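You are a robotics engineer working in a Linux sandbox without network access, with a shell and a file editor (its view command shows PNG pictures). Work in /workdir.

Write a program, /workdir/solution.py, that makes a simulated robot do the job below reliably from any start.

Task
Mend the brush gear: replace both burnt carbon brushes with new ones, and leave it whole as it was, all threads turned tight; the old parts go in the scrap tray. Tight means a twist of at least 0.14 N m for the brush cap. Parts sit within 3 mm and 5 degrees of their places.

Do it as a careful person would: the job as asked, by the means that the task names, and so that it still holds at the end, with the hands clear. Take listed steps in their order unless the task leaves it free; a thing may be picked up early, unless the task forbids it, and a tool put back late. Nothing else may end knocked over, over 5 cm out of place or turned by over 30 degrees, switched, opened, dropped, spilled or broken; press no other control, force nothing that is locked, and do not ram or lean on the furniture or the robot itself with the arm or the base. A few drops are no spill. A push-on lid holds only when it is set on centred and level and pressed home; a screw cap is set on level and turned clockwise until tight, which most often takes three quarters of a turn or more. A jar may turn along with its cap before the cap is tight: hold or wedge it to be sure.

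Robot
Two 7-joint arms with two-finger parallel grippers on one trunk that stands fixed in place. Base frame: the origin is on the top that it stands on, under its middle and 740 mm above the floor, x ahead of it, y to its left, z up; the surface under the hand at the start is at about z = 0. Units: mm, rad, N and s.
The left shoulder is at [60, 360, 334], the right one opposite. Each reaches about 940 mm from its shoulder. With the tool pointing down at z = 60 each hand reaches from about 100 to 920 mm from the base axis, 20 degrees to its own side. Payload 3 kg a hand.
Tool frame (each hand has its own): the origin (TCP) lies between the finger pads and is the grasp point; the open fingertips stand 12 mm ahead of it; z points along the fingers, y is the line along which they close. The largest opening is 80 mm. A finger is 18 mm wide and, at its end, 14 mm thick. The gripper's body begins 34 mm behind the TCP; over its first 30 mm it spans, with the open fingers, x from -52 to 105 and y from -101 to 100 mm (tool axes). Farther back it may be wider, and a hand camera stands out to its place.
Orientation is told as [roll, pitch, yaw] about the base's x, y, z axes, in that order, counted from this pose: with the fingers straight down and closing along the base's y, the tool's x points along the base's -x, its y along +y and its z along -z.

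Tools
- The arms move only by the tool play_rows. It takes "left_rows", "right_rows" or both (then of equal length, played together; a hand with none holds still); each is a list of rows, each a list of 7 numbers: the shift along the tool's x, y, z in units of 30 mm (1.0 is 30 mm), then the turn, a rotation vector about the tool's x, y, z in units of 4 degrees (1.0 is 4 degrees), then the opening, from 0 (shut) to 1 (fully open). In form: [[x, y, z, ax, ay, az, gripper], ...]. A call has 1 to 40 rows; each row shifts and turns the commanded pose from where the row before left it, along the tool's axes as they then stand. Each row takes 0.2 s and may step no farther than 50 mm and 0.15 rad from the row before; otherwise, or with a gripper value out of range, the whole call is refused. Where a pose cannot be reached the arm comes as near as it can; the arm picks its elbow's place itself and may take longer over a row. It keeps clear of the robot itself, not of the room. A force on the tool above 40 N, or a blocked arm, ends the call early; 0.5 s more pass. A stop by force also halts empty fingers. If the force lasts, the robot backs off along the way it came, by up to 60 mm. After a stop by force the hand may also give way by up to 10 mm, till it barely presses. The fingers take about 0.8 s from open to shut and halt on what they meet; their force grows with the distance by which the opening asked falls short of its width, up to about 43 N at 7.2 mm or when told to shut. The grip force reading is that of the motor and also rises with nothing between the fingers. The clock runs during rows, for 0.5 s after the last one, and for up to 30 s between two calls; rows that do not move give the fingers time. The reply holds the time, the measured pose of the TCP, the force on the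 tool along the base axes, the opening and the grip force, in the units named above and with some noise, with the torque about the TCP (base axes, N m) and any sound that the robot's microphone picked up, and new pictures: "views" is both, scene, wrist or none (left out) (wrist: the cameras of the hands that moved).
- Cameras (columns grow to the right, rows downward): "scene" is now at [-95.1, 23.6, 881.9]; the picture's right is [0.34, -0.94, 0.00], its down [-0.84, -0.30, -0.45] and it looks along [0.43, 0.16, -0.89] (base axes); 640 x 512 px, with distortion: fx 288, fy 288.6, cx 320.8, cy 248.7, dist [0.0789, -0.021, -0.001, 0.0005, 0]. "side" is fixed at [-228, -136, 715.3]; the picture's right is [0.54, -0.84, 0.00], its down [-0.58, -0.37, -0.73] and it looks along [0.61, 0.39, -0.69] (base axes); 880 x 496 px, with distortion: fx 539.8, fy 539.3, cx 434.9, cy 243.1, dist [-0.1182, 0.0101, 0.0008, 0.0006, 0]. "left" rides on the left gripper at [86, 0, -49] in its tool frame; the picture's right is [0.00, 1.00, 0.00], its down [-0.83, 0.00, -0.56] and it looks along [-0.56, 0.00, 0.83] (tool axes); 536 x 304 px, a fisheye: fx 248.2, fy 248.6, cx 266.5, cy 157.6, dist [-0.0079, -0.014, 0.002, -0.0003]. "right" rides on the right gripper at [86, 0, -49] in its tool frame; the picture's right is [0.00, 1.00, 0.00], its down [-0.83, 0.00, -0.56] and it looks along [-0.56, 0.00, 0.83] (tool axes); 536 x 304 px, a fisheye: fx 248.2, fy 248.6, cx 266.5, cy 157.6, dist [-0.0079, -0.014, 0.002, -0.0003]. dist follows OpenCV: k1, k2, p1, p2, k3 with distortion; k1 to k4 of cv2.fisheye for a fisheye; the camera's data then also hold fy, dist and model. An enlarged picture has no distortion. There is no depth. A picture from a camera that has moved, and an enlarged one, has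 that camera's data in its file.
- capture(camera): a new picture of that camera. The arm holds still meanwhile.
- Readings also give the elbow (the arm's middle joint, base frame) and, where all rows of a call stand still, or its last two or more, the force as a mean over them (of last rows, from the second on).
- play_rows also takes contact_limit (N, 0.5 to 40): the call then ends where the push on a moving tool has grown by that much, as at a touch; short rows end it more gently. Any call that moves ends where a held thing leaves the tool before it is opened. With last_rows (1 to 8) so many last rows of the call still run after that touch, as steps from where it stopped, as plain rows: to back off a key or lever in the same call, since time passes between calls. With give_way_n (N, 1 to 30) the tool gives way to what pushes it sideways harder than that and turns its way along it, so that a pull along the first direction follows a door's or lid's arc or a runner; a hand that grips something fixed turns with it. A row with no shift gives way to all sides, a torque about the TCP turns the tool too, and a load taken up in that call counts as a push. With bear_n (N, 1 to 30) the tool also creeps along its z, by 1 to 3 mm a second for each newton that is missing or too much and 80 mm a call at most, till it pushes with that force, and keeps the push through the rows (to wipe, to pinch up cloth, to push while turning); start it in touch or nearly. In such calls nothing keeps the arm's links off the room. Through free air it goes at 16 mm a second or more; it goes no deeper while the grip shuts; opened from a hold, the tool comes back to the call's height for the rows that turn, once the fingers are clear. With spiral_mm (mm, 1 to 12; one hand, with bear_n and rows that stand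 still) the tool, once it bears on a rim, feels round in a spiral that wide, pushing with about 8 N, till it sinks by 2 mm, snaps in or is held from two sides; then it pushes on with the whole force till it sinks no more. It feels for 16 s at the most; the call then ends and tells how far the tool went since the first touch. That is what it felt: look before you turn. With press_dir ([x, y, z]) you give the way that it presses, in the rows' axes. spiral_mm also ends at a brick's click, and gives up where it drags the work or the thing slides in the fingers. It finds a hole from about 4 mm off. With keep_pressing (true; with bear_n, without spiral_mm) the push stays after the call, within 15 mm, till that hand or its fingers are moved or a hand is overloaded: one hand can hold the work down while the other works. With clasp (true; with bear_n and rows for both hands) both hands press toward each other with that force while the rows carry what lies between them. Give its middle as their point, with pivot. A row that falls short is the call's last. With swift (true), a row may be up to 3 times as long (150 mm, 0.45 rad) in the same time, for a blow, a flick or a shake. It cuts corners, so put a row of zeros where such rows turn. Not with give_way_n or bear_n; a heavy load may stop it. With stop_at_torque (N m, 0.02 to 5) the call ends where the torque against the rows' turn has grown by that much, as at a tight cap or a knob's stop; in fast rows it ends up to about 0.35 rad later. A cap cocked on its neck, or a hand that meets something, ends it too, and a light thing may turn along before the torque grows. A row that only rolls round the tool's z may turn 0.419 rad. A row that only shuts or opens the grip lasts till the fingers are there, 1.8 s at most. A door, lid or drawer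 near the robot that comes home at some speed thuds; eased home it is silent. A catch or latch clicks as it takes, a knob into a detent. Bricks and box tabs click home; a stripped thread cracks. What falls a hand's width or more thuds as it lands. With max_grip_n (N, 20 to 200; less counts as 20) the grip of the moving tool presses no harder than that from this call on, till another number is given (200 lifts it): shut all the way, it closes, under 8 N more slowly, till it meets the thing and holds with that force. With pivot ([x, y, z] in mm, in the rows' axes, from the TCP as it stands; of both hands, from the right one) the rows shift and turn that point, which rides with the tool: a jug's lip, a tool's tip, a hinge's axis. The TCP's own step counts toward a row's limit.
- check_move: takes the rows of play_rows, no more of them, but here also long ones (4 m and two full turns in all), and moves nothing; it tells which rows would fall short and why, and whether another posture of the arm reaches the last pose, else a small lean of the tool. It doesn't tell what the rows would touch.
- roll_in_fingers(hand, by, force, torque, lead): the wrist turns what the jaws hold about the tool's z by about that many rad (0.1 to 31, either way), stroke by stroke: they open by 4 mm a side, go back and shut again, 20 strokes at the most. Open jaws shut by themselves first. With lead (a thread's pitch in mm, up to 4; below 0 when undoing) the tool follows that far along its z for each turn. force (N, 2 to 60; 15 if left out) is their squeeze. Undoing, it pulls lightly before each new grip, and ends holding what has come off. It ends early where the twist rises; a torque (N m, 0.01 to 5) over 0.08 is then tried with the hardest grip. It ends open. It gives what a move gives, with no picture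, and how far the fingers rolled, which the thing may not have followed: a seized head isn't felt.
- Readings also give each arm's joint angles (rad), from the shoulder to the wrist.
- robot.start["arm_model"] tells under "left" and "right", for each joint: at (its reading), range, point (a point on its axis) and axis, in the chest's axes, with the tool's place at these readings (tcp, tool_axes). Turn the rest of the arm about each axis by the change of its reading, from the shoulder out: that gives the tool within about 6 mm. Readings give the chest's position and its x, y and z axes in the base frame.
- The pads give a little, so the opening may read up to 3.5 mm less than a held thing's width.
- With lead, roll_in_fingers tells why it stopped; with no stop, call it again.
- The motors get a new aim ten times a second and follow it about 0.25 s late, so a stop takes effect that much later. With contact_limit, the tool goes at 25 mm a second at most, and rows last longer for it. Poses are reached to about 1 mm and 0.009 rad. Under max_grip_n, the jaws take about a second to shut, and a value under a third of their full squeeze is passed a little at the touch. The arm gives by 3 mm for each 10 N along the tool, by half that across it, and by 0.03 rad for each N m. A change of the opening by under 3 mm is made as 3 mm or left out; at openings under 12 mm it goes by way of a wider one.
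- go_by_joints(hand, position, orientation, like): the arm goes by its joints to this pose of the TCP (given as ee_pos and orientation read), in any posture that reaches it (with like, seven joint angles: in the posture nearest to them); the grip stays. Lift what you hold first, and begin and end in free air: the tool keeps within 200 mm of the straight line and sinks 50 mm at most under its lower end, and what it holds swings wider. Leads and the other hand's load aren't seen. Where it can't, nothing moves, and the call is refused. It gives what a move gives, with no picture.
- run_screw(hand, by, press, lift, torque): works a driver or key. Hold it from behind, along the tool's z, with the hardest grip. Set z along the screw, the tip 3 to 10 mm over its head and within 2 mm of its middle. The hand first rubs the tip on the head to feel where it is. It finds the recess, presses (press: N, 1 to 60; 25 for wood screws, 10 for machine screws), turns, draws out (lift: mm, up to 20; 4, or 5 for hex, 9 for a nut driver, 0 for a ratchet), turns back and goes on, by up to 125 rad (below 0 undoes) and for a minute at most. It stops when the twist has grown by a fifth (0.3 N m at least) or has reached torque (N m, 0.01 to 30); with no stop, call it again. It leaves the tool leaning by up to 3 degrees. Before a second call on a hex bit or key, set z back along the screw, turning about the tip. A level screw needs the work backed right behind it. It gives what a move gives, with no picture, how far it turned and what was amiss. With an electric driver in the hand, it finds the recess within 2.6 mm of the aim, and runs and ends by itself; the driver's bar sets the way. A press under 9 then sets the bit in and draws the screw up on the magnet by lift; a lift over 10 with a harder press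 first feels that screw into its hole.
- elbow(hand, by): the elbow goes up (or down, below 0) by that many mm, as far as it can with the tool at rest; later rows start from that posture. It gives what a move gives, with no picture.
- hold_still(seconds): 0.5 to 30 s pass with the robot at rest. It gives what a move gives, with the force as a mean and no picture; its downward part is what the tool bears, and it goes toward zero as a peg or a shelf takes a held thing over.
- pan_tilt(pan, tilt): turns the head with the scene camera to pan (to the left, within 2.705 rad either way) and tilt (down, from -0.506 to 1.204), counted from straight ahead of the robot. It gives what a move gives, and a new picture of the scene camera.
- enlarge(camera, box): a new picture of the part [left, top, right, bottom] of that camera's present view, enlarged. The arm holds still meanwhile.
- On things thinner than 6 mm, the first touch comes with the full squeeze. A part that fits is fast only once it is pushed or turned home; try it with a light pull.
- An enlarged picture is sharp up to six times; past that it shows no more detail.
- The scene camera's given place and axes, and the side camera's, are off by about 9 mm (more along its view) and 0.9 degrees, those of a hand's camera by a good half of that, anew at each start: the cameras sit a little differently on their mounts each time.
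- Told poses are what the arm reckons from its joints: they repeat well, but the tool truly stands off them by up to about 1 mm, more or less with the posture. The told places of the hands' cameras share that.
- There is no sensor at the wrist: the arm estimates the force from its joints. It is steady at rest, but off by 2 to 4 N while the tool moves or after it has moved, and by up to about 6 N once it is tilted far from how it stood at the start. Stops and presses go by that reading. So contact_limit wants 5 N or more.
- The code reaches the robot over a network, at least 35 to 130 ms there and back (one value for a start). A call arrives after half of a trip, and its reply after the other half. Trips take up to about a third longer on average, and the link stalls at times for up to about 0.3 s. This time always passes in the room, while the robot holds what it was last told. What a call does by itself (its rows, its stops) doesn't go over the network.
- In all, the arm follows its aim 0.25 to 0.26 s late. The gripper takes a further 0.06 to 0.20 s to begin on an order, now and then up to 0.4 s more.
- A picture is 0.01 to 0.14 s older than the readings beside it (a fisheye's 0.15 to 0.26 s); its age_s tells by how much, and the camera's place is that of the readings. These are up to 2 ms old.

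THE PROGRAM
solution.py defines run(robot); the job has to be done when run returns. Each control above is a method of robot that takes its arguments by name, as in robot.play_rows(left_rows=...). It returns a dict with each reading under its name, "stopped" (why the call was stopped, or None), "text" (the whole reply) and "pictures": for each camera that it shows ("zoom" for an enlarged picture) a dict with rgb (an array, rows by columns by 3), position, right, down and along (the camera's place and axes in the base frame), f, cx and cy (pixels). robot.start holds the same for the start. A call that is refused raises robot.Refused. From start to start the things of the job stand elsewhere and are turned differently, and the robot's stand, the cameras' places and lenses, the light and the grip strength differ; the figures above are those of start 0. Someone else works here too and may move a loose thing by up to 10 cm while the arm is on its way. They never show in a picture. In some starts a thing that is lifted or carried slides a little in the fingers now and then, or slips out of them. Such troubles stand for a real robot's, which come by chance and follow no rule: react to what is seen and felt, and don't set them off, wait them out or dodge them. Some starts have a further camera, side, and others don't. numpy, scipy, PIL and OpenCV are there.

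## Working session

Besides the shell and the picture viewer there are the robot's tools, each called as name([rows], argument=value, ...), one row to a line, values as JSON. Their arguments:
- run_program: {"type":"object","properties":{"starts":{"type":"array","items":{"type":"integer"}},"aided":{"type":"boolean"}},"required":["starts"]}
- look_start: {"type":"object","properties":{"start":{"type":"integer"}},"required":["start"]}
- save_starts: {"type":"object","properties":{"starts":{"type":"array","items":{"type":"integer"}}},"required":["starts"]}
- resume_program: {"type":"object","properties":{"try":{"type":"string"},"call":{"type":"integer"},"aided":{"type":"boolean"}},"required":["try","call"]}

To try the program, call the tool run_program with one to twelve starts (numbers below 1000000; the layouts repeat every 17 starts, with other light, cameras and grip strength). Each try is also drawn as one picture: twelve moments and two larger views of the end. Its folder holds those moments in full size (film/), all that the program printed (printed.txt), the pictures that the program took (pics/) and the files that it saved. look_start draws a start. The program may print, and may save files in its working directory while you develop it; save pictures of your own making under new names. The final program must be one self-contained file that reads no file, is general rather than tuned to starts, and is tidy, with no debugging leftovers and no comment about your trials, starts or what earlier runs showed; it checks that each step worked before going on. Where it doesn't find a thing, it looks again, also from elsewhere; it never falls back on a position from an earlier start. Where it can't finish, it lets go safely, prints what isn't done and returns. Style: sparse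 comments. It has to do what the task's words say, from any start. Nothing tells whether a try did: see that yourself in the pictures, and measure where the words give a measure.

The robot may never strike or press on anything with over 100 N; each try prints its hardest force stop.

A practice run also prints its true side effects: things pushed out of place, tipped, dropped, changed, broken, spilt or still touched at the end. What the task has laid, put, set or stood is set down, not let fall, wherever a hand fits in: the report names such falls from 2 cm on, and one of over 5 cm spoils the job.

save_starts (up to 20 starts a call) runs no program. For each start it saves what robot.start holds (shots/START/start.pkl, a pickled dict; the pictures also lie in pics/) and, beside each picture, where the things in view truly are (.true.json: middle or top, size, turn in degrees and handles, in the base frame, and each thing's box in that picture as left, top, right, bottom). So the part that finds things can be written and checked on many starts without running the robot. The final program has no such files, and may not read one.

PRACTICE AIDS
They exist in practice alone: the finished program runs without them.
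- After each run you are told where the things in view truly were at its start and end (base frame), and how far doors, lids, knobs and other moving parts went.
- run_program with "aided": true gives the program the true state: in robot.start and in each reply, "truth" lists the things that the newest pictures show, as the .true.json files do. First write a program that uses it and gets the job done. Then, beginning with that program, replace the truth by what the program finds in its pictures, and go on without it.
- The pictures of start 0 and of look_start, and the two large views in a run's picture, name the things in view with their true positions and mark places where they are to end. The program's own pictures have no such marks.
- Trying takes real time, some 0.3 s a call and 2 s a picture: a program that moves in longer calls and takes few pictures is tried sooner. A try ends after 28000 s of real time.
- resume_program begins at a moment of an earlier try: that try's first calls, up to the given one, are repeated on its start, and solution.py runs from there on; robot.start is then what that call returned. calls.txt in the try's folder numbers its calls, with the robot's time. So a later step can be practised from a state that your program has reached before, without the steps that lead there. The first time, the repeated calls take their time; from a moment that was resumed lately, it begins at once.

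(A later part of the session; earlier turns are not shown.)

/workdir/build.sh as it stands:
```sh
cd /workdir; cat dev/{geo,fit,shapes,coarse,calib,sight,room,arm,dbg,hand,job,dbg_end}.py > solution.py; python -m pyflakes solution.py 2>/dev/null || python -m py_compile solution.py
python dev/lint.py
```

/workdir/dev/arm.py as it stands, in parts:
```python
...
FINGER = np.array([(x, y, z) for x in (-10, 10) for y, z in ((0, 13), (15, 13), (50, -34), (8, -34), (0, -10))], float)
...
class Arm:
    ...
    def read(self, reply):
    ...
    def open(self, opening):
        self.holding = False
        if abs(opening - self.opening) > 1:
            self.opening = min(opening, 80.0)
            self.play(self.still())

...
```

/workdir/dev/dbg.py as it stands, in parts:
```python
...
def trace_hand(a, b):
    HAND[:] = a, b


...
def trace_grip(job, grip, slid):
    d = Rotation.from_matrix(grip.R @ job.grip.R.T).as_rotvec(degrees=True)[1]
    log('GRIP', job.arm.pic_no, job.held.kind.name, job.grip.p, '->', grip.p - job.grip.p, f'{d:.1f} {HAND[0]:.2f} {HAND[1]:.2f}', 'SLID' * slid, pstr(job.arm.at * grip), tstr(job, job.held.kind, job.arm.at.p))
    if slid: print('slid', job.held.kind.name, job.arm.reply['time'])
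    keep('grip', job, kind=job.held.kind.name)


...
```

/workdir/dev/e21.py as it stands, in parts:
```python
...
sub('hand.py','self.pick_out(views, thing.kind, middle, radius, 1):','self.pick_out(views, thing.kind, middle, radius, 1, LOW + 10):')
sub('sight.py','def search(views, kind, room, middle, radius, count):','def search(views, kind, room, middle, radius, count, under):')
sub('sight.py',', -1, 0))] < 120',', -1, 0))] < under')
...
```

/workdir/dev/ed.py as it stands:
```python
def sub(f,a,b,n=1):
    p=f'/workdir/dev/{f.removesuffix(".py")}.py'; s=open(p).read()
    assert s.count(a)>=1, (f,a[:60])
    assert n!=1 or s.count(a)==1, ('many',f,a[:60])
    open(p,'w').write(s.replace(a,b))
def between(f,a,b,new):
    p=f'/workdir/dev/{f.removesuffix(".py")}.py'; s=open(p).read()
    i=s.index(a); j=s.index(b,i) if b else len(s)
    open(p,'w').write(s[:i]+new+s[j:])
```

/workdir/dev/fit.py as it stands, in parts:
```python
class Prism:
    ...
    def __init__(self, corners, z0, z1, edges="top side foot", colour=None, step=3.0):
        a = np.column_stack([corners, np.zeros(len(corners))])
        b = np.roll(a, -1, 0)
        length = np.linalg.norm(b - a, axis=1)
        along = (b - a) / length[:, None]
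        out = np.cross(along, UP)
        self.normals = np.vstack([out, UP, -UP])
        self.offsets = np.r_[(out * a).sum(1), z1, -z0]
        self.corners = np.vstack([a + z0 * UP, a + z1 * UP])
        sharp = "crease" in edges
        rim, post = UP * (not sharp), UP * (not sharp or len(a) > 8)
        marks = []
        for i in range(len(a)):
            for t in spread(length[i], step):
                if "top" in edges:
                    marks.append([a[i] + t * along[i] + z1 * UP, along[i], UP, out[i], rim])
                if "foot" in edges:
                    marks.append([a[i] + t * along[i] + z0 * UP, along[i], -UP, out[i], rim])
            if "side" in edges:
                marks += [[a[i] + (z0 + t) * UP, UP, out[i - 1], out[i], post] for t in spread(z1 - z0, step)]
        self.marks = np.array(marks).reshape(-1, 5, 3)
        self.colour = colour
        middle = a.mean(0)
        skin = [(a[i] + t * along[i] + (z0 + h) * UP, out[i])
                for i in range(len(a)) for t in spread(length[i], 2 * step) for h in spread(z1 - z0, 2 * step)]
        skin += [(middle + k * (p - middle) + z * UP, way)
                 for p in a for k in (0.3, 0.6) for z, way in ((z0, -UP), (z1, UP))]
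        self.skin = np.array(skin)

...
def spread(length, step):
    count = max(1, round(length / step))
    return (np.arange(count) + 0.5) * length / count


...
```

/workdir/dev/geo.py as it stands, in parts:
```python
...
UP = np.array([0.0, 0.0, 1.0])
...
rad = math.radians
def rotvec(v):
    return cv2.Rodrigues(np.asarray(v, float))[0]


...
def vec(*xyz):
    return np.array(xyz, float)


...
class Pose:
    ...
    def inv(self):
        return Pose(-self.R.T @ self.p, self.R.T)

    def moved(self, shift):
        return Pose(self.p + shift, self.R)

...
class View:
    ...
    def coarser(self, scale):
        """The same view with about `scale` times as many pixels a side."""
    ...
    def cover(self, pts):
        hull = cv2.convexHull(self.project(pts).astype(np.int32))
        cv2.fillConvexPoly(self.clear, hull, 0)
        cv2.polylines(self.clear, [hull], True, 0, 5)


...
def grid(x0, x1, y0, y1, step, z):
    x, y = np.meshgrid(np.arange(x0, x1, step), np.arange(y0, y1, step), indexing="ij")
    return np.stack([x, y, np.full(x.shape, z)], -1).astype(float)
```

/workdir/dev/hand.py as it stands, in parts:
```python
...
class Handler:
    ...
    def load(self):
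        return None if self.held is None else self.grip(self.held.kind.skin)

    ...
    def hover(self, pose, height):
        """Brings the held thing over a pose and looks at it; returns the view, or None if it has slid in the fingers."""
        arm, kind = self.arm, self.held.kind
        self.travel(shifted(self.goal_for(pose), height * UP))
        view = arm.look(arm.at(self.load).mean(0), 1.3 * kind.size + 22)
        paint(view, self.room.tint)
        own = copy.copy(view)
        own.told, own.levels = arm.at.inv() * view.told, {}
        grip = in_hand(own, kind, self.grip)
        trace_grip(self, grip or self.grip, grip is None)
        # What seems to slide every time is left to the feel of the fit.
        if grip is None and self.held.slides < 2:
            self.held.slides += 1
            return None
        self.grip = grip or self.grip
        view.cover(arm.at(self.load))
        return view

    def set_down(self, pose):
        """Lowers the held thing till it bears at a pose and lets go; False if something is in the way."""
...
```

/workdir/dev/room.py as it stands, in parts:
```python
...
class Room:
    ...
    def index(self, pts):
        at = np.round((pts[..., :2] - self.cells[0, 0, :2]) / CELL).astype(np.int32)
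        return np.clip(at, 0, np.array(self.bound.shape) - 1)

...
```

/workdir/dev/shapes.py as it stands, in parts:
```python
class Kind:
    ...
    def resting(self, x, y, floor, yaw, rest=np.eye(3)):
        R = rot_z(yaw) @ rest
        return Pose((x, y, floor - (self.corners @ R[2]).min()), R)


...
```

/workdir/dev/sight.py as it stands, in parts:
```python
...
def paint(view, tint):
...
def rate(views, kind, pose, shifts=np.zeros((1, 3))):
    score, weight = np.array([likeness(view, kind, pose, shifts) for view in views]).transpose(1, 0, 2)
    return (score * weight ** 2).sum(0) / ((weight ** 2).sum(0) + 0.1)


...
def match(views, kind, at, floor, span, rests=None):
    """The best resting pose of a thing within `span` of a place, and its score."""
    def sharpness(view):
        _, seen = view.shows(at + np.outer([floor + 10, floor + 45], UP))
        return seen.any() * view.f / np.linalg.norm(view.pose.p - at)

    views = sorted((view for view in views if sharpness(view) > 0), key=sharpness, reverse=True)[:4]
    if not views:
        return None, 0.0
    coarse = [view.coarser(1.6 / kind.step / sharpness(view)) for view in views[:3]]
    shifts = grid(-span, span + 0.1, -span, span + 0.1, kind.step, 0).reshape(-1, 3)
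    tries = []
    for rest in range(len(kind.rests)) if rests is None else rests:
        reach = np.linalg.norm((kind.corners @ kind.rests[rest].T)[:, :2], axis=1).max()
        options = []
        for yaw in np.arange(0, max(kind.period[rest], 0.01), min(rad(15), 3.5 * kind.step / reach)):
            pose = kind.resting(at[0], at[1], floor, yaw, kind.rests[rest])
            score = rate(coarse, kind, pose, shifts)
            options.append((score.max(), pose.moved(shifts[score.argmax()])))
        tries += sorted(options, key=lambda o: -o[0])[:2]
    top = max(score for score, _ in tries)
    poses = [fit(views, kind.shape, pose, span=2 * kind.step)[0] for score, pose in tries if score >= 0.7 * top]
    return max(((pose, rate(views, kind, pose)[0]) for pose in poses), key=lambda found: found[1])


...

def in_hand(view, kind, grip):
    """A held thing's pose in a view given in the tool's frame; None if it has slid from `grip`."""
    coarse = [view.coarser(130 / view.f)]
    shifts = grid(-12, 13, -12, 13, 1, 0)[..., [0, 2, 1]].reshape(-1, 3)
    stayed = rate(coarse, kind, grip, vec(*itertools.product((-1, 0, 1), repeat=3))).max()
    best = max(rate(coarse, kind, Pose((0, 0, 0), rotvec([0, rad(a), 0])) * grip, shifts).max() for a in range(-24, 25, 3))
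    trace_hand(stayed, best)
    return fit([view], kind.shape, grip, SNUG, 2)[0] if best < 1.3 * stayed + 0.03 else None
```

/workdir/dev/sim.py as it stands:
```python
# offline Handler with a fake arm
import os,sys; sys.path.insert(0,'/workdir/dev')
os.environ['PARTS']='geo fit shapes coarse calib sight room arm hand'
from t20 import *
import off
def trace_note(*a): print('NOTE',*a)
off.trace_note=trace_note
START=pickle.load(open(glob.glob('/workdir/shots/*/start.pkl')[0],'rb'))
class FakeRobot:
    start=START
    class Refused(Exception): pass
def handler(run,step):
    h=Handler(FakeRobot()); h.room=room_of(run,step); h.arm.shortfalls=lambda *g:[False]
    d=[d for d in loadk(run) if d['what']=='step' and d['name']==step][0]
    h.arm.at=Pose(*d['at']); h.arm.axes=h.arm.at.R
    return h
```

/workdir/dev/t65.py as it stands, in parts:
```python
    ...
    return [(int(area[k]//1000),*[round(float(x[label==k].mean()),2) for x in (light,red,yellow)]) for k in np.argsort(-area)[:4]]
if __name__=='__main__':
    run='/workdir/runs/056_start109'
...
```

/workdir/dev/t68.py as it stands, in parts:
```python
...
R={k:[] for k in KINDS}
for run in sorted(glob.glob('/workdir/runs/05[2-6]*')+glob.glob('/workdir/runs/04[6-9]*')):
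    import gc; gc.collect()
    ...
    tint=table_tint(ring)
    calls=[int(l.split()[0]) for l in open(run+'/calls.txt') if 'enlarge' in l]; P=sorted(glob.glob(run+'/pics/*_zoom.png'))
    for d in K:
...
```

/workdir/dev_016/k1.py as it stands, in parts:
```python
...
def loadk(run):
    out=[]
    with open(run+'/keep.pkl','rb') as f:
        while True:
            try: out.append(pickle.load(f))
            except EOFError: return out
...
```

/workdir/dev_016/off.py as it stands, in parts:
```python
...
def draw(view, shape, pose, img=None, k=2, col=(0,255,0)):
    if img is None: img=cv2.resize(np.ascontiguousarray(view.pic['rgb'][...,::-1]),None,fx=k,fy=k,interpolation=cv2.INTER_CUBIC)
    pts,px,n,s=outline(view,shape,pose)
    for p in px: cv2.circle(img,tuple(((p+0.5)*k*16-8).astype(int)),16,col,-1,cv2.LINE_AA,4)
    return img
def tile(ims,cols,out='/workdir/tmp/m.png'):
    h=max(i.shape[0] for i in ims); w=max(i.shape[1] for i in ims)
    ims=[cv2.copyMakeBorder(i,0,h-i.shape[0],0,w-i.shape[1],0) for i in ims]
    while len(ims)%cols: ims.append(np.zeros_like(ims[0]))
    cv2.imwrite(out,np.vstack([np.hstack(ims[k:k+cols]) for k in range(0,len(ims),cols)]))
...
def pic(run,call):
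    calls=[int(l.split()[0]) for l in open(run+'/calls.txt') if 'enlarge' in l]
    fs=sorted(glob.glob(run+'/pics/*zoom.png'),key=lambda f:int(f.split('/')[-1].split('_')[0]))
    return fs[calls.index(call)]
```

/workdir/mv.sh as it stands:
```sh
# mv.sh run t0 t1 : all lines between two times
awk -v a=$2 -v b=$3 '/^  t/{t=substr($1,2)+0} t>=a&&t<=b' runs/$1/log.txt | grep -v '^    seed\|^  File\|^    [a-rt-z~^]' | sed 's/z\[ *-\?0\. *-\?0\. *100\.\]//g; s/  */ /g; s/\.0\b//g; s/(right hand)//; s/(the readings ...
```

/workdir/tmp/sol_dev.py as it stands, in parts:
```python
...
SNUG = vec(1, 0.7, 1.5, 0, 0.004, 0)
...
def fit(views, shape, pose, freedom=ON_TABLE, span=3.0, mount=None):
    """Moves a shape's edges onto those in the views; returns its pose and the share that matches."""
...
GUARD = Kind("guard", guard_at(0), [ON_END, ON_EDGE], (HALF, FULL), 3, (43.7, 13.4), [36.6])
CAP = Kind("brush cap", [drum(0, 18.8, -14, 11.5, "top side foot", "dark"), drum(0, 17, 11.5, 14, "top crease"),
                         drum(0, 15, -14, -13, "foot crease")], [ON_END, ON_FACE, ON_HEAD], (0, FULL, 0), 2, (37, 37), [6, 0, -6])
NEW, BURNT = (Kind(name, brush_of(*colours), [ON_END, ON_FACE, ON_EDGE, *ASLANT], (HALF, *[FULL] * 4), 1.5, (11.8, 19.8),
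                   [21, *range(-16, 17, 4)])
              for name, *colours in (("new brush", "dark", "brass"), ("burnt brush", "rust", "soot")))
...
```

run_program(starts=[109,132,121,126,117,118,122,131])

```text
start 109: the program ran to its end; ended at 495 s after 334 calls; force stops 0; side effects: none; picture: runs/057_start109/film.png
truly, at the start (base frame, mm): new carbon brush middle [529.0, 237.0, 23.0], turned 172.0 degrees; new carbon brush middle [159.0, 182.0, 23.0], turned -9.0 degrees; brush guard middle [290.0, 64.0, 104.0], turned -135.0 degrees; scrap top [458.0, 144.0, 4.0], turned 134.0 degrees; leaflet middle [590.0, -2.0, 133.0], turned -136.0 degrees; yellow coil middle [523.0, 460.0, 12.0], turned -116.0 degrees; blue coil middle [590.0, 392.0, 12.0], turned -139.0 degrees; hand nut middle [633.0, 315.0, 8.0], turned -135.0 degrees; scrap tray middle [458.0, 144.0, 15.0], turned 134.0 degrees; red coil middle [654.0, 463.0, 12.0], turned -155.0 degrees; blue coil middle [590.0, 534.0, 12.0], turned -150.0 degrees
truly, at the end (base frame, mm): new carbon brush middle [315.0, 88.0, 81.0], turned -135.0 degrees; new carbon brush middle [265.0, 39.0, 81.0], turned 45.0 degrees; brush guard middle [290.0, 64.0, 104.0], turned -135.0 degrees; burnt carbon brush middle [478.0, 124.0, 27.0], turned -95.0 degrees; burnt carbon brush middle [440.0, 164.0, 27.0], turned -135.0 degrees; scrap top [458.0, 144.0, 4.0], turned 134.0 degrees; scrap tray middle [458.0, 144.0, 15.0], turned 134.0 degrees; leaflet middle [590.0, -2.0, 133.0], turned -136.0 degrees
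end 495.3

start 132: the program ran to its end; ended at 630 s after 429 calls; force stops 0; side effects: none; picture: runs/057_start132/film.png
truly, at the start (base frame, mm): new carbon brush middle [327.0, 311.0, 23.0], turned 62.0 degrees; new carbon brush middle [430.0, 430.0, 23.0], turned 156.0 degrees; brush guard middle [290.0, 64.0, 104.0], turned -135.0 degrees; scrap top [462.0, 209.0, 4.0], turned -146.0 degrees; leaflet middle [558.0, -40.0, 133.0], turned -144.0 degrees; yellow coil middle [523.0, 460.0, 12.0], turned -116.0 degrees; scrap tray middle [462.0, 209.0, 15.0], turned -146.0 degrees; blue coil middle [590.0, 392.0, 12.0], turned -139.0 degrees
truly, at the end (base frame, mm): new carbon brush middle [314.0, 88.0, 81.0], turned 45.0 degrees; new carbon brush middle [265.0, 39.0, 81.0], turned -135.0 degrees; brush cap middle [315.0, 88.0, 94.0], turned -45.0 degrees; brush cap middle [265.0, 39.0, 94.0], turned -29.0 degrees; brush guard middle [189.0, 132.0, 30.0], turned -175.0 degrees; burnt carbon brush middle [440.0, 197.0, 27.0], turned -135.0 degrees; scrap top [463.0, 210.0, 4.0], turned -146.0 degrees; scrap tray middle [463.0, 210.0, 15.0], turned -146.0 degrees; leaflet middle [558.0, -40.0, 133.0], turned -144.0 degrees
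CLINGS
slid guard 507.9
MISS guard
slid guard 532.0
MISS guard
slid guard 555.0
MISS guard
slid guard 583.2
MISS guard
slid guard 611.6
MISS guard
Stopped: a guard does not go home. Not done: putting the guard back, taking the hand away.

start 121: the program ran to its end; ended at 608 s after 380 calls; force stops 0; side effects: none; picture: runs/057_start121/film.png
truly, at the start (base frame, mm): new carbon brush middle [259.0, 173.0, 23.0], turned 34.0 degrees; new carbon brush middle [384.0, 428.0, 23.0], turned -92.0 degrees; brush guard middle [325.0, 99.0, 104.0], turned -135.0 degrees; scrap top [512.0, 263.0, 4.0], turned 54.0 degrees; leaflet middle [550.0, -36.0, 133.0], turned -120.0 degrees; yellow coil middle [559.0, 495.0, 12.0], turned -116.0 degrees; blue coil middle [626.0, 569.0, 12.0], turned -150.0 degrees; blue coil middle [626.0, 428.0, 12.0], turned -139.0 degrees; red coil middle [689.0, 499.0, 12.0], turned -155.0 degrees; scrap tray middle [512.0, 263.0, 15.0], turned 54.0 degrees; hand nut middle [668.0, 350.0, 8.0], turned -135.0 degrees
truly, at the end (base frame, mm): new carbon brush middle [350.0, 124.0, 81.0], turned 45.0 degrees; new carbon brush middle [300.0, 74.0, 81.0], turned 45.0 degrees; brush guard middle [325.0, 99.0, 104.0], turned -135.0 degrees; burnt carbon brush middle [498.0, 240.0, 27.0], turned -135.0 degrees; burnt carbon brush middle [521.0, 272.0, 27.0], turned -175.0 degrees; scrap top [512.0, 263.0, 4.0], turned 54.0 degrees; leaflet middle [550.0, -36.0, 133.0], turned -120.0 degrees; scrap tray middle [512.0, 263.0, 15.0], turned 54.0 degrees
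slid new brush 352.1
MISS new brush
end 607.6

start 126: the program ran to its end; ended at 526 s after 340 calls; force stops 0; side effects: none; picture: runs/057_start126/film.png
truly, at the start (base frame, mm): new carbon brush middle [529.0, 237.0, 23.0], turned 172.0 degrees; new carbon brush middle [159.0, 182.0, 23.0], turned -9.0 degrees; brush guard middle [290.0, 64.0, 104.0], turned -135.0 degrees; scrap top [458.0, 144.0, 4.0], turned 134.0 degrees; leaflet middle [590.0, -2.0, 133.0], turned -136.0 degrees; yellow coil middle [523.0, 460.0, 12.0], turned -116.0 degrees; blue coil middle [590.0, 534.0, 12.0], turned -150.0 degrees; blue coil middle [590.0, 392.0, 12.0], turned -139.0 degrees; red coil middle [654.0, 463.0, 12.0], turned -155.0 degrees; scrap tray middle [458.0, 144.0, 15.0], turned 134.0 degrees; hand nut middle [633.0, 315.0, 8.0], turned -135.0 degrees
truly, at the end (base frame, mm): new carbon brush middle [315.0, 88.0, 81.0], turned -135.0 degrees; new carbon brush middle [265.0, 39.0, 81.0], turned 45.0 degrees; brush guard middle [290.0, 64.0, 104.0], turned -135.0 degrees; burnt carbon brush middle [478.0, 125.0, 27.0], turned -95.0 degrees; burnt carbon brush middle [441.0, 162.0, 27.0], turned -135.0 degrees; scrap top [458.0, 144.0, 4.0], turned 134.0 degrees; scrap tray middle [458.0, 144.0, 15.0], turned 134.0 degrees; leaflet middle [590.0, -2.0, 133.0], turned -136.0 degrees
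end 525.6

start 117: the program ran to its end; ended at 994 s after 696 calls; force stops 1, the hardest at 40 N; side effects: none; picture: runs/057_start117/film.png
truly, at the start (base frame, mm): new carbon brush middle [382.0, -24.0, 23.0], turned -84.0 degrees; new carbon brush middle [241.0, 256.0, 23.0], turned 0.0 degrees; brush guard middle [290.0, 64.0, 104.0], turned -135.0 degrees; scrap top [490.0, 194.0, 4.0], turned -147.0 degrees; leaflet middle [556.0, -63.0, 133.0], turned -142.0 degrees; yellow coil middle [523.0, 460.0, 12.0], turned -116.0 degrees; blue coil middle [590.0, 392.0, 12.0], turned -139.0 degrees; scrap tray middle [490.0, 194.0, 15.0], turned -147.0 degrees; hand nut middle [633.0, 315.0, 8.0], turned -135.0 degrees
truly, at the end (base frame, mm): new carbon brush middle [315.0, 89.0, 81.0], turned 45.0 degrees; new carbon brush middle [265.0, 39.0, 81.0], turned 45.0 degrees; brush guard middle [290.0, 64.0, 104.0], turned -135.0 degrees; burnt carbon brush middle [469.0, 179.0, 27.0], turned -135.0 degrees; burnt carbon brush middle [512.0, 208.0, 27.0], turned -135.0 degrees; scrap top [490.0, 194.0, 4.0], turned -147.0 degrees; leaflet middle [556.0, -63.0, 133.0], turned -142.0 degrees; scrap tray middle [490.0, 194.0, 15.0], turned -147.0 degrees
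CLINGS
LOST a part has slipped from the fingers
lost new brush [161.5  74.8  50.5] yaw123.3 z[  0.   0. 100.] 322.5
found new brush [186.7  83.3   6. ] yaw98.6 z[ 95. -31.   0.] 345.5
LOST a part has slipped from the fingers
lost new brush [265.6  37.8 135.5] yaw45.1 z[ -0.  -0. 100.] 487.1
found new brush [279.4  30.4  84. ] yaw60.0 z[-87.  50.   0.] 531.1
LOST the fingers cannot get round a new brush
lost new brush [291.9  20.6  84. ] yaw65.0 z[ 91. -42.   0.] 546.2
found new brush [291.   22.6  84. ] yaw62.5 z[ 89. -46.   0.] 670.1
end 993.9

start 118: the program ran to its end; ended at 539 s after 350 calls; force stops 1, the hardest at 40 N; side effects: none; picture: runs/057_start118/film.png
truly, at the start (base frame, mm): new carbon brush middle [154.0, 131.0, 23.0], turned -133.0 degrees; new carbon brush middle [326.0, -24.0, 23.0], turned 0.0 degrees; brush guard middle [290.0, 64.0, 104.0], turned -135.0 degrees; scrap top [487.0, 162.0, 4.0], turned -129.0 degrees; leaflet middle [539.0, -44.0, 133.0], turned -135.0 degrees; yellow coil middle [523.0, 460.0, 12.0], turned -116.0 degrees; blue coil middle [590.0, 392.0, 12.0], turned -139.0 degrees; scrap tray middle [487.0, 162.0, 15.0], turned -129.0 degrees; hand nut middle [633.0, 315.0, 8.0], turned -135.0 degrees
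truly, at the end (base frame, mm): new carbon brush middle [265.0, 39.0, 81.0], turned -135.0 degrees; new carbon brush middle [315.0, 88.0, 81.0], turned 45.0 degrees; brush guard middle [290.0, 64.0, 104.0], turned -135.0 degrees; burnt carbon brush middle [471.0, 142.0, 27.0], turned -135.0 degrees; burnt carbon brush middle [504.0, 181.0, 27.0], turned -135.0 degrees; scrap top [487.0, 162.0, 4.0], turned -129.0 degrees; leaflet middle [539.0, -44.0, 133.0], turned -135.0 degrees; scrap tray middle [487.0, 162.0, 15.0], turned -129.0 degrees
end 538.9

start 122: the program ran to its end; ended at 587 s after 406 calls; force stops 3, the hardest at 41 N; side effects: none; picture: runs/057_start122/film.png
truly, at the start (base frame, mm): new carbon brush middle [94.0, 56.0, 23.0], turned -133.0 degrees; new carbon brush middle [189.0, 81.0, 23.0], turned 163.0 degrees; brush guard middle [219.0, -7.0, 104.0], turned -135.0 degrees; scrap top [369.0, 123.0, 4.0], turned 135.0 degrees; leaflet middle [510.0, -24.0, 133.0], turned -135.0 degrees; blue coil middle [520.0, 322.0, 12.0], turned -139.0 degrees; yellow coil middle [453.0, 389.0, 12.0], turned -116.0 degrees; hand nut middle [562.0, 244.0, 8.0], turned -135.0 degrees; red coil middle [583.0, 392.0, 12.0], turned -155.0 degrees; blue coil middle [520.0, 463.0, 12.0], turned -150.0 degrees; connection board middle [651.0, 297.0, 9.0], turned -135.0 degrees; scrap tray middle [369.0, 123.0, 15.0], turned 135.0 degrees
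truly, at the end (base frame, mm): new carbon brush middle [195.0, -32.0, 81.0], turned 45.0 degrees; new carbon brush middle [244.0, 17.0, 81.0], turned 45.0 degrees; brush guard middle [219.0, -7.0, 104.0], turned -135.0 degrees; burnt carbon brush middle [390.0, 105.0, 27.0], turned -135.0 degrees; burnt carbon brush middle [353.0, 142.0, 27.0], turned -135.0 degrees; scrap top [369.0, 124.0, 4.0], turned 135.0 degrees; scrap tray middle [369.0, 124.0, 15.0], turned 135.0 degrees; leaflet middle [510.0, -24.0, 133.0], turned -135.0 degrees
LOST a guard is not in its place
lost guard [178.  148.   19.4] yaw45.1 z[  0.   0. 100.] 525.8
found guard [192.6 217.2  19.4] yaw46.7 z[  0.   0. 100.] 548.0
end 587.2

start 131: the program ran to its end; ended at 769 s after 506 calls; force stops 0; side effects: none; picture: runs/057_start131/film.png
truly, at the start (base frame, mm): new carbon brush middle [296.0, 248.0, 23.0], turned 165.0 degrees; new carbon brush middle [406.0, 158.0, 6.0], turned 85.0 degrees; brush guard middle [290.0, 64.0, 104.0], turned -135.0 degrees; scrap top [484.0, 214.0, 4.0], turned -146.0 degrees; leaflet middle [561.0, -9.0, 133.0], turned -127.0 degrees; yellow coil middle [523.0, 460.0, 12.0], turned -116.0 degrees; blue coil middle [590.0, 392.0, 12.0], turned -139.0 degrees; scrap tray middle [484.0, 214.0, 15.0], turned -146.0 degrees; hand nut middle [633.0, 315.0, 8.0], turned -135.0 degrees; blue coil middle [590.0, 534.0, 12.0], turned -150.0 degrees; red coil middle [654.0, 463.0, 12.0], turned -155.0 degrees
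truly, at the end (base frame, mm): new carbon brush middle [265.0, 39.0, 81.0], turned 45.0 degrees; new carbon brush middle [315.0, 89.0, 81.0], turned 45.0 degrees; brush guard middle [290.0, 64.0, 104.0], turned -135.0 degrees; burnt carbon brush middle [463.0, 202.0, 27.0], turned -135.0 degrees; burnt carbon brush middle [507.0, 231.0, 27.0], turned -135.0 degrees; scrap top [484.0, 215.0, 4.0], turned -146.0 degrees; leaflet middle [561.0, -9.0, 133.0], turned -127.0 degrees; scrap tray middle [484.0, 215.0, 15.0], turned -146.0 degrees
CLINGS
CLINGS
LOST a part has slipped from the fingers
lost new brush [279.  177.1 135.3] yaw-117.2 z[  0.  -0. 100.] 486.9
found new brush [269.  202.3  23. ] yaw-111.8 z[  0.   0. 100.] 506.2
end 769.0
```

```bash
cd /workdir; F='s/  */ /g; s/\.0\b//g; s/tz[-0-9.]* //; s/e\[[^]]*\] j[-0-9.,]*//; s/(right hand)//; s/the force on the tool changed by as much as was asked/CONTACT/; s/z\[[^]]*\]//g'; grep -E "^(GEAR|GLANCE.*guard|GRIP.*guard|SITS.*guard)" runs/057_start132/log.txt | sed "$F" | cut -c1-150; sed -n '/STEP putting/,$p' runs/057_start132/log.txt | grep -B1 "NOTE MISS" | grep "^  t" | sed "$F" | cut -c1-120; sed -n '/STEP putting/,$p' runs/057_start132/log.txt | grep "max_grip" | sed "$F" | cut -c1-70; cd dev; cat > t70.py <<'E'
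from sim import *
KINDS={k.name:k for k in (GUARD,CAP,NEW)}
run='/workdir/runs/'+sys.argv[1]; ims=[]
calls=[int(l.split()[0]) for l in open(run+'/calls.txt') if 'enlarge' in l]; P=sorted(glob.glob(run+'/pics/*_zoom.png'))
K=loadk(run)
for no in map(int,sys.argv[2:]):
    d=[d for d in K if d['call']==no and d['what'] in('grip','glance','sits')]
    v=load(P[calls.index(no)],K[2]['mount'])
    if d and d[0]['what']=='grip': im=draw(v,KINDS[d[0]['kind']].shape,Pose(*d[0]['at'])*Pose(*d[0]['grip']),k=1)
    elif d and d[0]['what']=='glance': im=draw(v,KINDS[d[0]['kind']].shape,Pose(*d[0]['pose']),k=1)
    else: im=np.ascontiguousarray(v.pic['rgb'][...,::-1])
    ims.append(cv2.resize(im,(420,420)))
tile(ims,4)
E
```

```text
GEAR guard [288.6 64.7 0. ] yaw45  [ 3.3 -5.3 -0.9 -13.7 1.9 1.9]
SITS 50 guard [ 0.1 -0.3 0.1] 0.97 0.80 [288.8 64.4 93.5] 
GLANCE 322 guard [196. 148. 19.4] yaw5  -> [182.9 147.7 19.4] yaw5  0.45 
GLANCE 326 guard [182.9 147.7 19.4] yaw5  -> [187.5 148.3 19.4] yaw5.1  0.48 
GRIP 334 guard [ 0.2 0. 36.6] -> [0. 0. 0.] 0 0.27 0.51 SLID [288.7 64.4 146.9] yaw45.4  
GLANCE 345 guard [178. 130. 19.4] yaw5  -> [178. 131.2 19.4] yaw5  0.48 
GRIP 353 guard [ 0.2 -0. 35.8] -> [0. 0. 0.] 0 0.25 0.49 SLID [289. 65. 146.7] yaw45.3  
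GLANCE 364 guard [178. 130. 19.4] yaw5  -> [178.1 131.9 19.4] yaw5.2  0.48 
GRIP 372 guard [ 0.2 0. 36.6] -> [0. 0. 0.] 0 0.26 0.48 SLID [289.4 64.8 147.4] yaw44.9  
GLANCE 386 guard [178. 130. 19.4] yaw5  -> [177.8 131.7 19.4] yaw5.2  0.48 
GRIP 394 guard [-0.3 0. 36.9] -> [0. 0. 0.] 0 0.27 0.57 SLID [289.6 64.5 147.4] yaw45.3  
GLANCE 408 guard [178. 130. 19.4] yaw5  -> [178.8 131.8 19.4] yaw5.3  0.48 
GRIP 416 guard [-0.4 0. 36.1] -> [0. 0. 0.] 0 0.26 0.48 SLID [289.3 64.7 147.1] yaw45.3  
 t557.8 n7 p[288.3 64.6 163.7] y225 p-0.1 w13.3 f[ 0.6 -0.4 0.2]  {'contact_limit': 8} stopped in row 4 : CONTACT
 t586 n7 p[289.1 64.8 164.2] y225 p-0 w13.3 f[ 0. -0.4 -0.2]  {'contact_limit': 8} stopped in row 4 : CONTACT
 t614.3 n7 p[288.6 64.6 165.7] y225 p-0 w13.3 f[ 0.7 -0.2 -1.9]  {'contact_limit': 8} stopped in row 4 : CONTACT
 t502.9 n2 p[187.3 148.8 56. ] y185.1 p0 w13.3 f[ 0. -0.8 -0.6]  {'max
 t527.1 n2 p[177.9 130.9 55.2] y185 p0 w13.3 f[-0.3 0.7 -0.5]  {'max_g
 t550.1 n2 p[177.9 132.1 56. ] y185.2 p0 w13.3 f[ 0. -0.6 -0.9]  {'max
 t578.5 n2 p[178. 132.3 56.3] y185.2 p-0 w13.3 f[ 0.2 -0.1 -0.4]  {'ma
 t606.5 n2 p[179.2 131.8 55.5] y185.3 p-0 w13.3 f[-0.7 -0.6 -0.2]  {'m
```

```bash
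cd /workdir/dev; python t70.py 057_start132 322 345 334 372; sed -n '/STEP taking off/,/STEP unscrewing/p' ../runs/057_start132/log.txt | tail -6 | sed 's/  */ /g; s/e\[[^]]*\] j[-0-9.,]*//' | cut -c1-120
```

```text
 t75.9 n6 p[195.5 148.3 84.4] y5.0 p0.1 w13.3 f[ 0.4 0.4 -1.4] tz0.07  
 t77.5 n5 p[195. 147.6 68.1] y5.0 p0.1 w13.3 f[-0.8 0.6 -1.4] tz-0.01  {'contact_limit': 8}
 t80.4 n17 p[194.6 147.7 55.6] y5.0 p0.1 w13.3 f[-0.8 0.4 -0.4] tz0.03  {'contact_limit': 6} stopped in row 12 (right ha
 t81.4 n1 p[194.6 147.7 55.6] y5.0 p0.1 w31.3 f[-0.7 0.7 -0.8] tz0.04  
 t82.3 n2 p[195. 147. 95.2] y5.0 p0.1 w31.3 f[-0.2 0.9 -1.1] tz0.08  
STEP unscrewing cap 1 82.3 call 62
```

View /workdir/tmp/m.png

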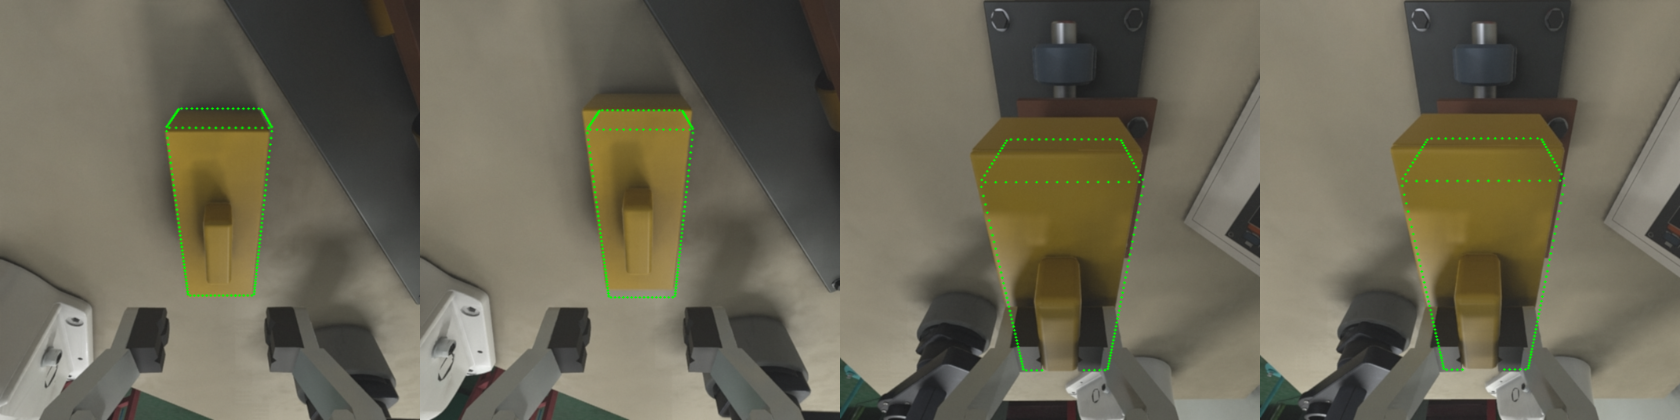

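```bash
cd /workdir/dev; cat > t71.py <<'E'
from sim import *
def glance_view(run,no):
    calls=[int(l.split()[0]) for l in open(run+'/calls.txt') if 'enlarge' in l]; P=sorted(glob.glob(run+'/pics/*_zoom.png'))
    d=[d for d in loadk(run) if d['call']==no and d['what']=='glance'][0]
    v=load(P[calls.index(no)],d['mount']); at=Pose(*d['at'])
    for side in (-1,1): v.cover(at((FINGER+[0,d['width']/2,0])*[1,side,1]))
    paint(v,d['tint']); return v,Pose(*d['pose']),d
if __name__=='__main__':
  for no in (322,345):
    v,pose,d=glance_view('/workdir/runs/057_start132',no)
    sh=np.outer(np.arange(-14,15,2),pose.R[:,0]); pose=pose.moved(vec(0,0 if no==322 else 1.2,0))
    print(no,v.grain,d['tint'])
    print(rate([v],GUARD,pose,sh))
    k=copy.copy(GUARD); k.shape=[copy.copy(p) for p in GUARD.shape]
    for p in k.shape: p.colour=None
    print(rate([v],k,pose,sh))
    c=v.coarser(1.6/3/(v.f/np.linalg.norm(v.pose.p-pose.p))); print(c.f/v.f,rate([c],GUARD,pose,sh))
    for s in (sh[7],sh[12],sh[2]):
        p,share=fit([v],GUARD.shape,pose.moved(s),span=6); print(p.p,round(share,2),rate([v],GUARD,p))
E
python t71.py
```

```text
322 0.006 [113.71 108.77  94.76]
[0.28 0.32 0.27 0.25 0.24 0.24 0.31 0.17 0.08 0.04 0.03 0.02 0.02 0.02 0.02]
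[0.29 0.34 0.28 0.27 0.27 0.32 0.49 0.39 0.28 0.26 0.25 0.25 0.25 0.23 0.24]
0.25 [0.53 0.56 0.59 0.54 0.51 0.56 0.5  0.35 0.2  0.1  0.06 0.05 0.05 0.05 0.05]
[194.61 148.71  19.4 ] 0.97 [0.42]
[202.92 149.43  19.4 ] 0.55 [0.2]
[182.93 147.67  19.4 ] 0.58 [0.45]
345 0.006 [113.71 108.77  94.76]
[0.29 0.29 0.33 0.35 0.36 0.36 0.37 0.48 0.42 0.35 0.3  0.3  0.1  0.05 0.04]
[0.34 0.35 0.36 0.36 0.37 0.38 0.39 0.5  0.44 0.43 0.47 0.72 0.48 0.43 0.44]
0.25 [0.36 0.38 0.4  0.44 0.44 0.46 0.54 0.59 0.63 0.53 0.49 0.34 0.16 0.08 0.06]
[177.97 131.19  19.4 ] 0.61 [0.48]
[186.03 131.91  19.4 ] 0.99 [0.65]
[176.38 131.07  19.4 ] 0.49 [0.38]
```

```bash
cd /workdir/dev; cat geo.py fit.py shapes.py coarse.py calib.py sight.py room.py arm.py > /workdir/tmp/old_all.py; python - <<'E'
from ed import *
sub('fit.py','''        skin += [(middle + k * (p - middle) + z * UP, way)
                 for p in a for k in (0.3, 0.6) for z, way in ((z0, -UP), (z1, UP))]
''','''        inner = [middle + k * (p - middle) for p in a for k in (0.3, 0.6)]
        if len(a) == 4 and min(length) > 40:
            inner = [a[0] + s * along[0] + t * along[1] for s in spread(length[0], 2 * step) for t in spread(length[1], 2 * step)]
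        skin += [(p + z * UP, way) for p in inner for z, way in ((z0, -UP), (z1, UP))]
''')
between('sight.py','''        options = []
        for yaw in np.arange(0, max(kind.period''','''    top = max(score for score, _ in tries)''','''        yaws = np.arange(0, max(kind.period[rest], 0.01), min(rad(15), 3.5 * kind.step / reach))
        poses = [kind.resting(at[0], at[1], floor, yaw, kind.rests[rest]) for yaw in yaws]
        scores = np.array([rate(coarse, kind, pose, shifts) for pose in poses])
        ranks = np.argsort(-scores.max(1))
        for k in (*ranks[:2], ranks[0], ranks[0]):
            shift = shifts[scores[k].argmax()]
            tries.append((scores[k].max(), poses[k].moved(shift)))
            scores[k, np.linalg.norm(shifts - shift, axis=1) < 2.1 * kind.step] = 0
''')
E
python t71.py 2>&1 | grep -v "^\[0.[0-9]* 0" ; cat > t72.py <<'E'
from t71 import *
import gc
OLD={}; exec(open('/workdir/tmp/old_all.py').read(),OLD)
NM={'guard':'GUARD','brush cap':'CAP','new brush':'NEW','burnt brush':'BURNT','scrap tray':'TRAY'}
R={k:[] for k in NM}
runs=sorted(glob.glob('/workdir/runs/05[4-7]*'))[int(sys.argv[1])::2]
for run in runs:
    K=loadk(run); gc.collect()
    for d in K:
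        if d['what']!='glance': continue
        v,pose,d=glance_view(run,d['call']); name=d['kind']
        if '057' not in run:
            t=d['tint']; paint(v,t*np.exp(vec(-0.028,-0.013,0.041)))
        kind=globals()[NM[name]]; floor=pose(kind.corners)[:,2].min(); t0=time.time()
        a,sa=OLD['match']([v],OLD[NM[name]],pose.p*[1,1,0],floor,12); t1=time.time()
        b,sb=match([v],kind,pose.p*[1,1,0],floor,12); t2=time.time()
        if a is None: continue
        R[name].append((sa,sb,t1-t0,t2-t1))
        if np.linalg.norm(a.p-b.p)>1.5 and max(sa,sb)>0.3: print(run[-8:],d['call'],name,'old',(a.p-pose.p).round(0),round(sa,2),'new',(b.p-pose.p).round(0),round(sb,2))
for k,r in R.items():
    r=np.array(r); print(k,len(r),np.percentile(r[:,0],[5,50]),np.percentile(r[:,1],[5,50]),r[:,2:].mean(0))
E
(timeout 560 python t72.py 0 > ../tmp/a.txt 2>&1 &); timeout 560 python t72.py 1; sleep 15; cat ../tmp/a.txt
```

```text
322 0.006 [113.71 108.77  94.76]
0.25 [0.47 0.51 0.54 0.51 0.53 0.63 0.66 0.62 0.53 0.44 0.37 0.33 0.33 0.31 0.31]
[194.61 148.71  19.4 ] 0.97 [0.61]
[202.92 149.43  19.4 ] 0.55 [0.36]
[182.93 147.67  19.4 ] 0.58 [0.4]
345 0.006 [113.71 108.77  94.76]
0.25 [0.31 0.32 0.35 0.38 0.39 0.41 0.49 0.54 0.6  0.57 0.64 0.64 0.56 0.47 0.4 ]
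[177.97 131.19  19.4 ] 0.61 [0.44]
[186.03 131.91  19.4 ] 0.99 [0.69]
[176.38 131.07  19.4 ] 0.49 [0.34]
_start77 148 scrap tray old [ 5. -3.  0.] 0.59 new [2. 0. 0.] 0.73
start103 148 scrap tray old [ 3. -3.  0.] 0.6 new [0. 0. 0.] 0.65
start103 168 scrap tray old [-1.  2.  0.] 0.62 new [-3.  3.  0.] 0.64
start109 150 scrap tray old [ 4. -5.  0.] 0.58 new [ 1. -2.  0.] 0.75
start122 173 scrap tray old [0. 0. 0.] 0.68 new [-0.  2.  0.] 0.66
guard 15 [0.42 0.67] [0.42 0.69] [0.25 0.29]
brush cap 32 [0.57 0.64] [0.57 0.64] [0.2  0.21]
new brush 40 [0.17 0.66] [0.17 0.66] [0.86 0.83]
burnt brush 26 [0.52 0.59] [0.52 0.59] [0.85 0.84]
scrap tray 26 [0.59 0.7 ] [0.65 0.74] [0.07 0.1 ]
```

```bash
sleep 45; cat /workdir/tmp/a.txt; ps aux | grep t72 | head -3; free -m | head -2
```

```text
agent    14239  0.0  0.0   7696  3256 ?        S    14:35   0:00 timeout 560 python t72.py 0
agent    14266  0.0  0.0   4320  2652 ?        S    14:38   0:00 grep t72
               total        used        free      shared  buff/cache   available
Mem:            3984         447        3273          13         495        3537
```

```bash
cd /workdir/dev; python - <<'E'
from ed import *
s=open('sight.py').read(); i=s.index('def in_hand(')
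open('sight.py','w').write(s[:i]+'''def in_hand(view, kind, grip):
    """A held thing's pose in a view given in the tool's frame, and whether it has slid from `grip`."""
    coarse = [view.coarser(130 / view.f)]
    shifts = grid(-12, 13, -12, 13, 1, 0)[..., [0, 2, 1]].reshape(-1, 3)
    stayed = rate(coarse, kind, grip, vec(*itertools.product((-1, 0, 1), repeat=3))).max()
    scores = {a: rate(coarse, kind, Pose((0, 0, 0), rotvec([0, rad(a), 0])) * grip, shifts) for a in range(-24, 25, 3)}
    slid = np.max([*scores.values()]) > 1.3 * stayed + 0.03
    trace_hand(stayed, np.max([*scores.values()]))
    return fit([view], kind.shape, grip.moved(slid * shifts[scores[0].argmax()]), SNUG, 2)[0], slid
''')
between('hand.py','''        grip = in_hand(own, kind, self.grip)''','''        view.cover(arm.at(self.load))
        return view

    def set_down''','''        grip, slid = in_hand(own, kind, self.grip)
        trace_grip(self, grip, slid)
        # What keeps sliding is fitted as it is held.
        if slid and self.held.slides < 2:
            self.held.slides += 1
            return None
        self.grip = grip
''')
E
cat > t73.py <<'E'
from sim import *
KINDS={k.name:k for k in (GUARD,CAP,NEW)}; in_hand.__globals__['trace_hand']=lambda *a:S.__setitem__(slice(None),a); S=[0,0]
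import gc
out=[]
for run in sorted(glob.glob('/workdir/runs/05[67]*'))+['/workdir/runs/051_start83','/workdir/runs/040_start11','/workdir/runs/042_start54']:
  calls=[int(l.split()[0]) for l in open(run+'/calls.txt') if 'enlarge' in l]; P=sorted(glob.glob(run+'/pics/*_zoom.png'))
  for d in loadk(run):
    if d['what']!='grip' or d['kind']!='guard': continue
    at,grip,kind=Pose(*d['at']),Pose(*d['grip']),KINDS[d['kind']]
    v=load(P[calls.index(d['call'])],d['mount'])
    for side in (-1,1): v.cover(at((FINGER+[0,d['width']/2,0])*[1,side,1]))
    paint(v,d['tint']*np.exp(vec(-0.028,-0.013,0.041)*('057' not in run))); v.told=at.inv()*v.told
    g,slid=in_hand(v,kind,grip); out.append(S[0])
    if slid or S[1]>1.15*S[0]: print(run[-12:],d['call'],slid,(g.p-grip.p).round(1),np.round(S,2))
print(np.sort(out))
E
python t73.py; cat /workdir/tmp/a.txt
```

```text
057_start132 334 True [ 9.  -0.7 -1. ] [0.25 0.49]
057_start132 353 True [10.1 -0.2 -2.7] [0.24 0.48]
057_start132 372 True [10.  -0.4 -1.8] [0.25 0.48]
057_start132 394 True [10.  -0.3 -0.5] [0.26 0.54]
057_start132 416 True [ 7.1 -0.1 12.2] [0.22 0.45]
/051_start83 409 True [ 0.3 -0.4  4.4] [0.39 0.6 ]
/040_start11 694 True [2.3 0.2 3. ] [0.43 0.65]
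/042_start54 274 True [2.9 1.  0.8] [0.37 0.58]
[0.22 0.24 0.25 0.25 0.26 0.37 0.39 0.43 0.47 0.47 0.54 0.63 0.64 0.66 0.67 0.7  0.74 0.74 0.74 0.76 0.77 0.79 0.8  0.8  0.81 0.82]
4_start1 181 scrap tray old [-1.  2.  0.] 0.62 new [-2.  3.  0.] 0.66
start102 157 scrap tray old [ 5. -3.  0.] 0.61 new [ 0. -1.  0.] 0.74
start102 177 scrap tray old [-4.  3.  0.] 0.62 new [-2.  2.  0.] 0.69
start106 148 scrap tray old [ 4. -2.  0.] 0.73 new [ 1. -1.  0.] 0.8
start110 181 scrap tray old [3. 0. 0.] 0.51 new [0. 0. 0.] 0.63
start132 171 scrap tray old [ 1. -2.  0.] 0.68 new [0. 0. 0.] 0.69
start132 322 guard old [-13.  -0.   0.] 0.45 new [-1.  1.  0.] 0.61
start132 326 guard old [5. 1. 0.] 0.48 new [12.  1.  0.] 0.68
start132 345 guard old [-0.  1.  0.] 0.48 new [8. 2. 0.] 0.69
start132 364 guard old [0. 2. 0.] 0.48 new [8. 3. 0.] 0.7
start132 386 guard old [-0.  2.  0.] 0.48 new [8. 2. 0.] 0.7
start132 408 guard old [1. 2. 0.] 0.48 new [9. 2. 0.] 0.7
guard 24 [0.44 0.61] [0.48 0.7 ] [0.31 0.36]
brush cap 36 [0.59 0.64] [0.59 0.64] [0.23 0.25]
new brush 78 [0.21 0.66] [0.21 0.66] [0.8  0.79]
burnt brush 30 [0.53 0.61] [0.53 0.61] [0.79 0.78]
scrap tray 30 [0.61 0.68] [0.66 0.75] [0.07 0.09]
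```

```bash
cd /workdir; bash build.sh
```

```text
attr? 1096 job __dict__
unused: ['VERBOSE', 'TRUTH']
```

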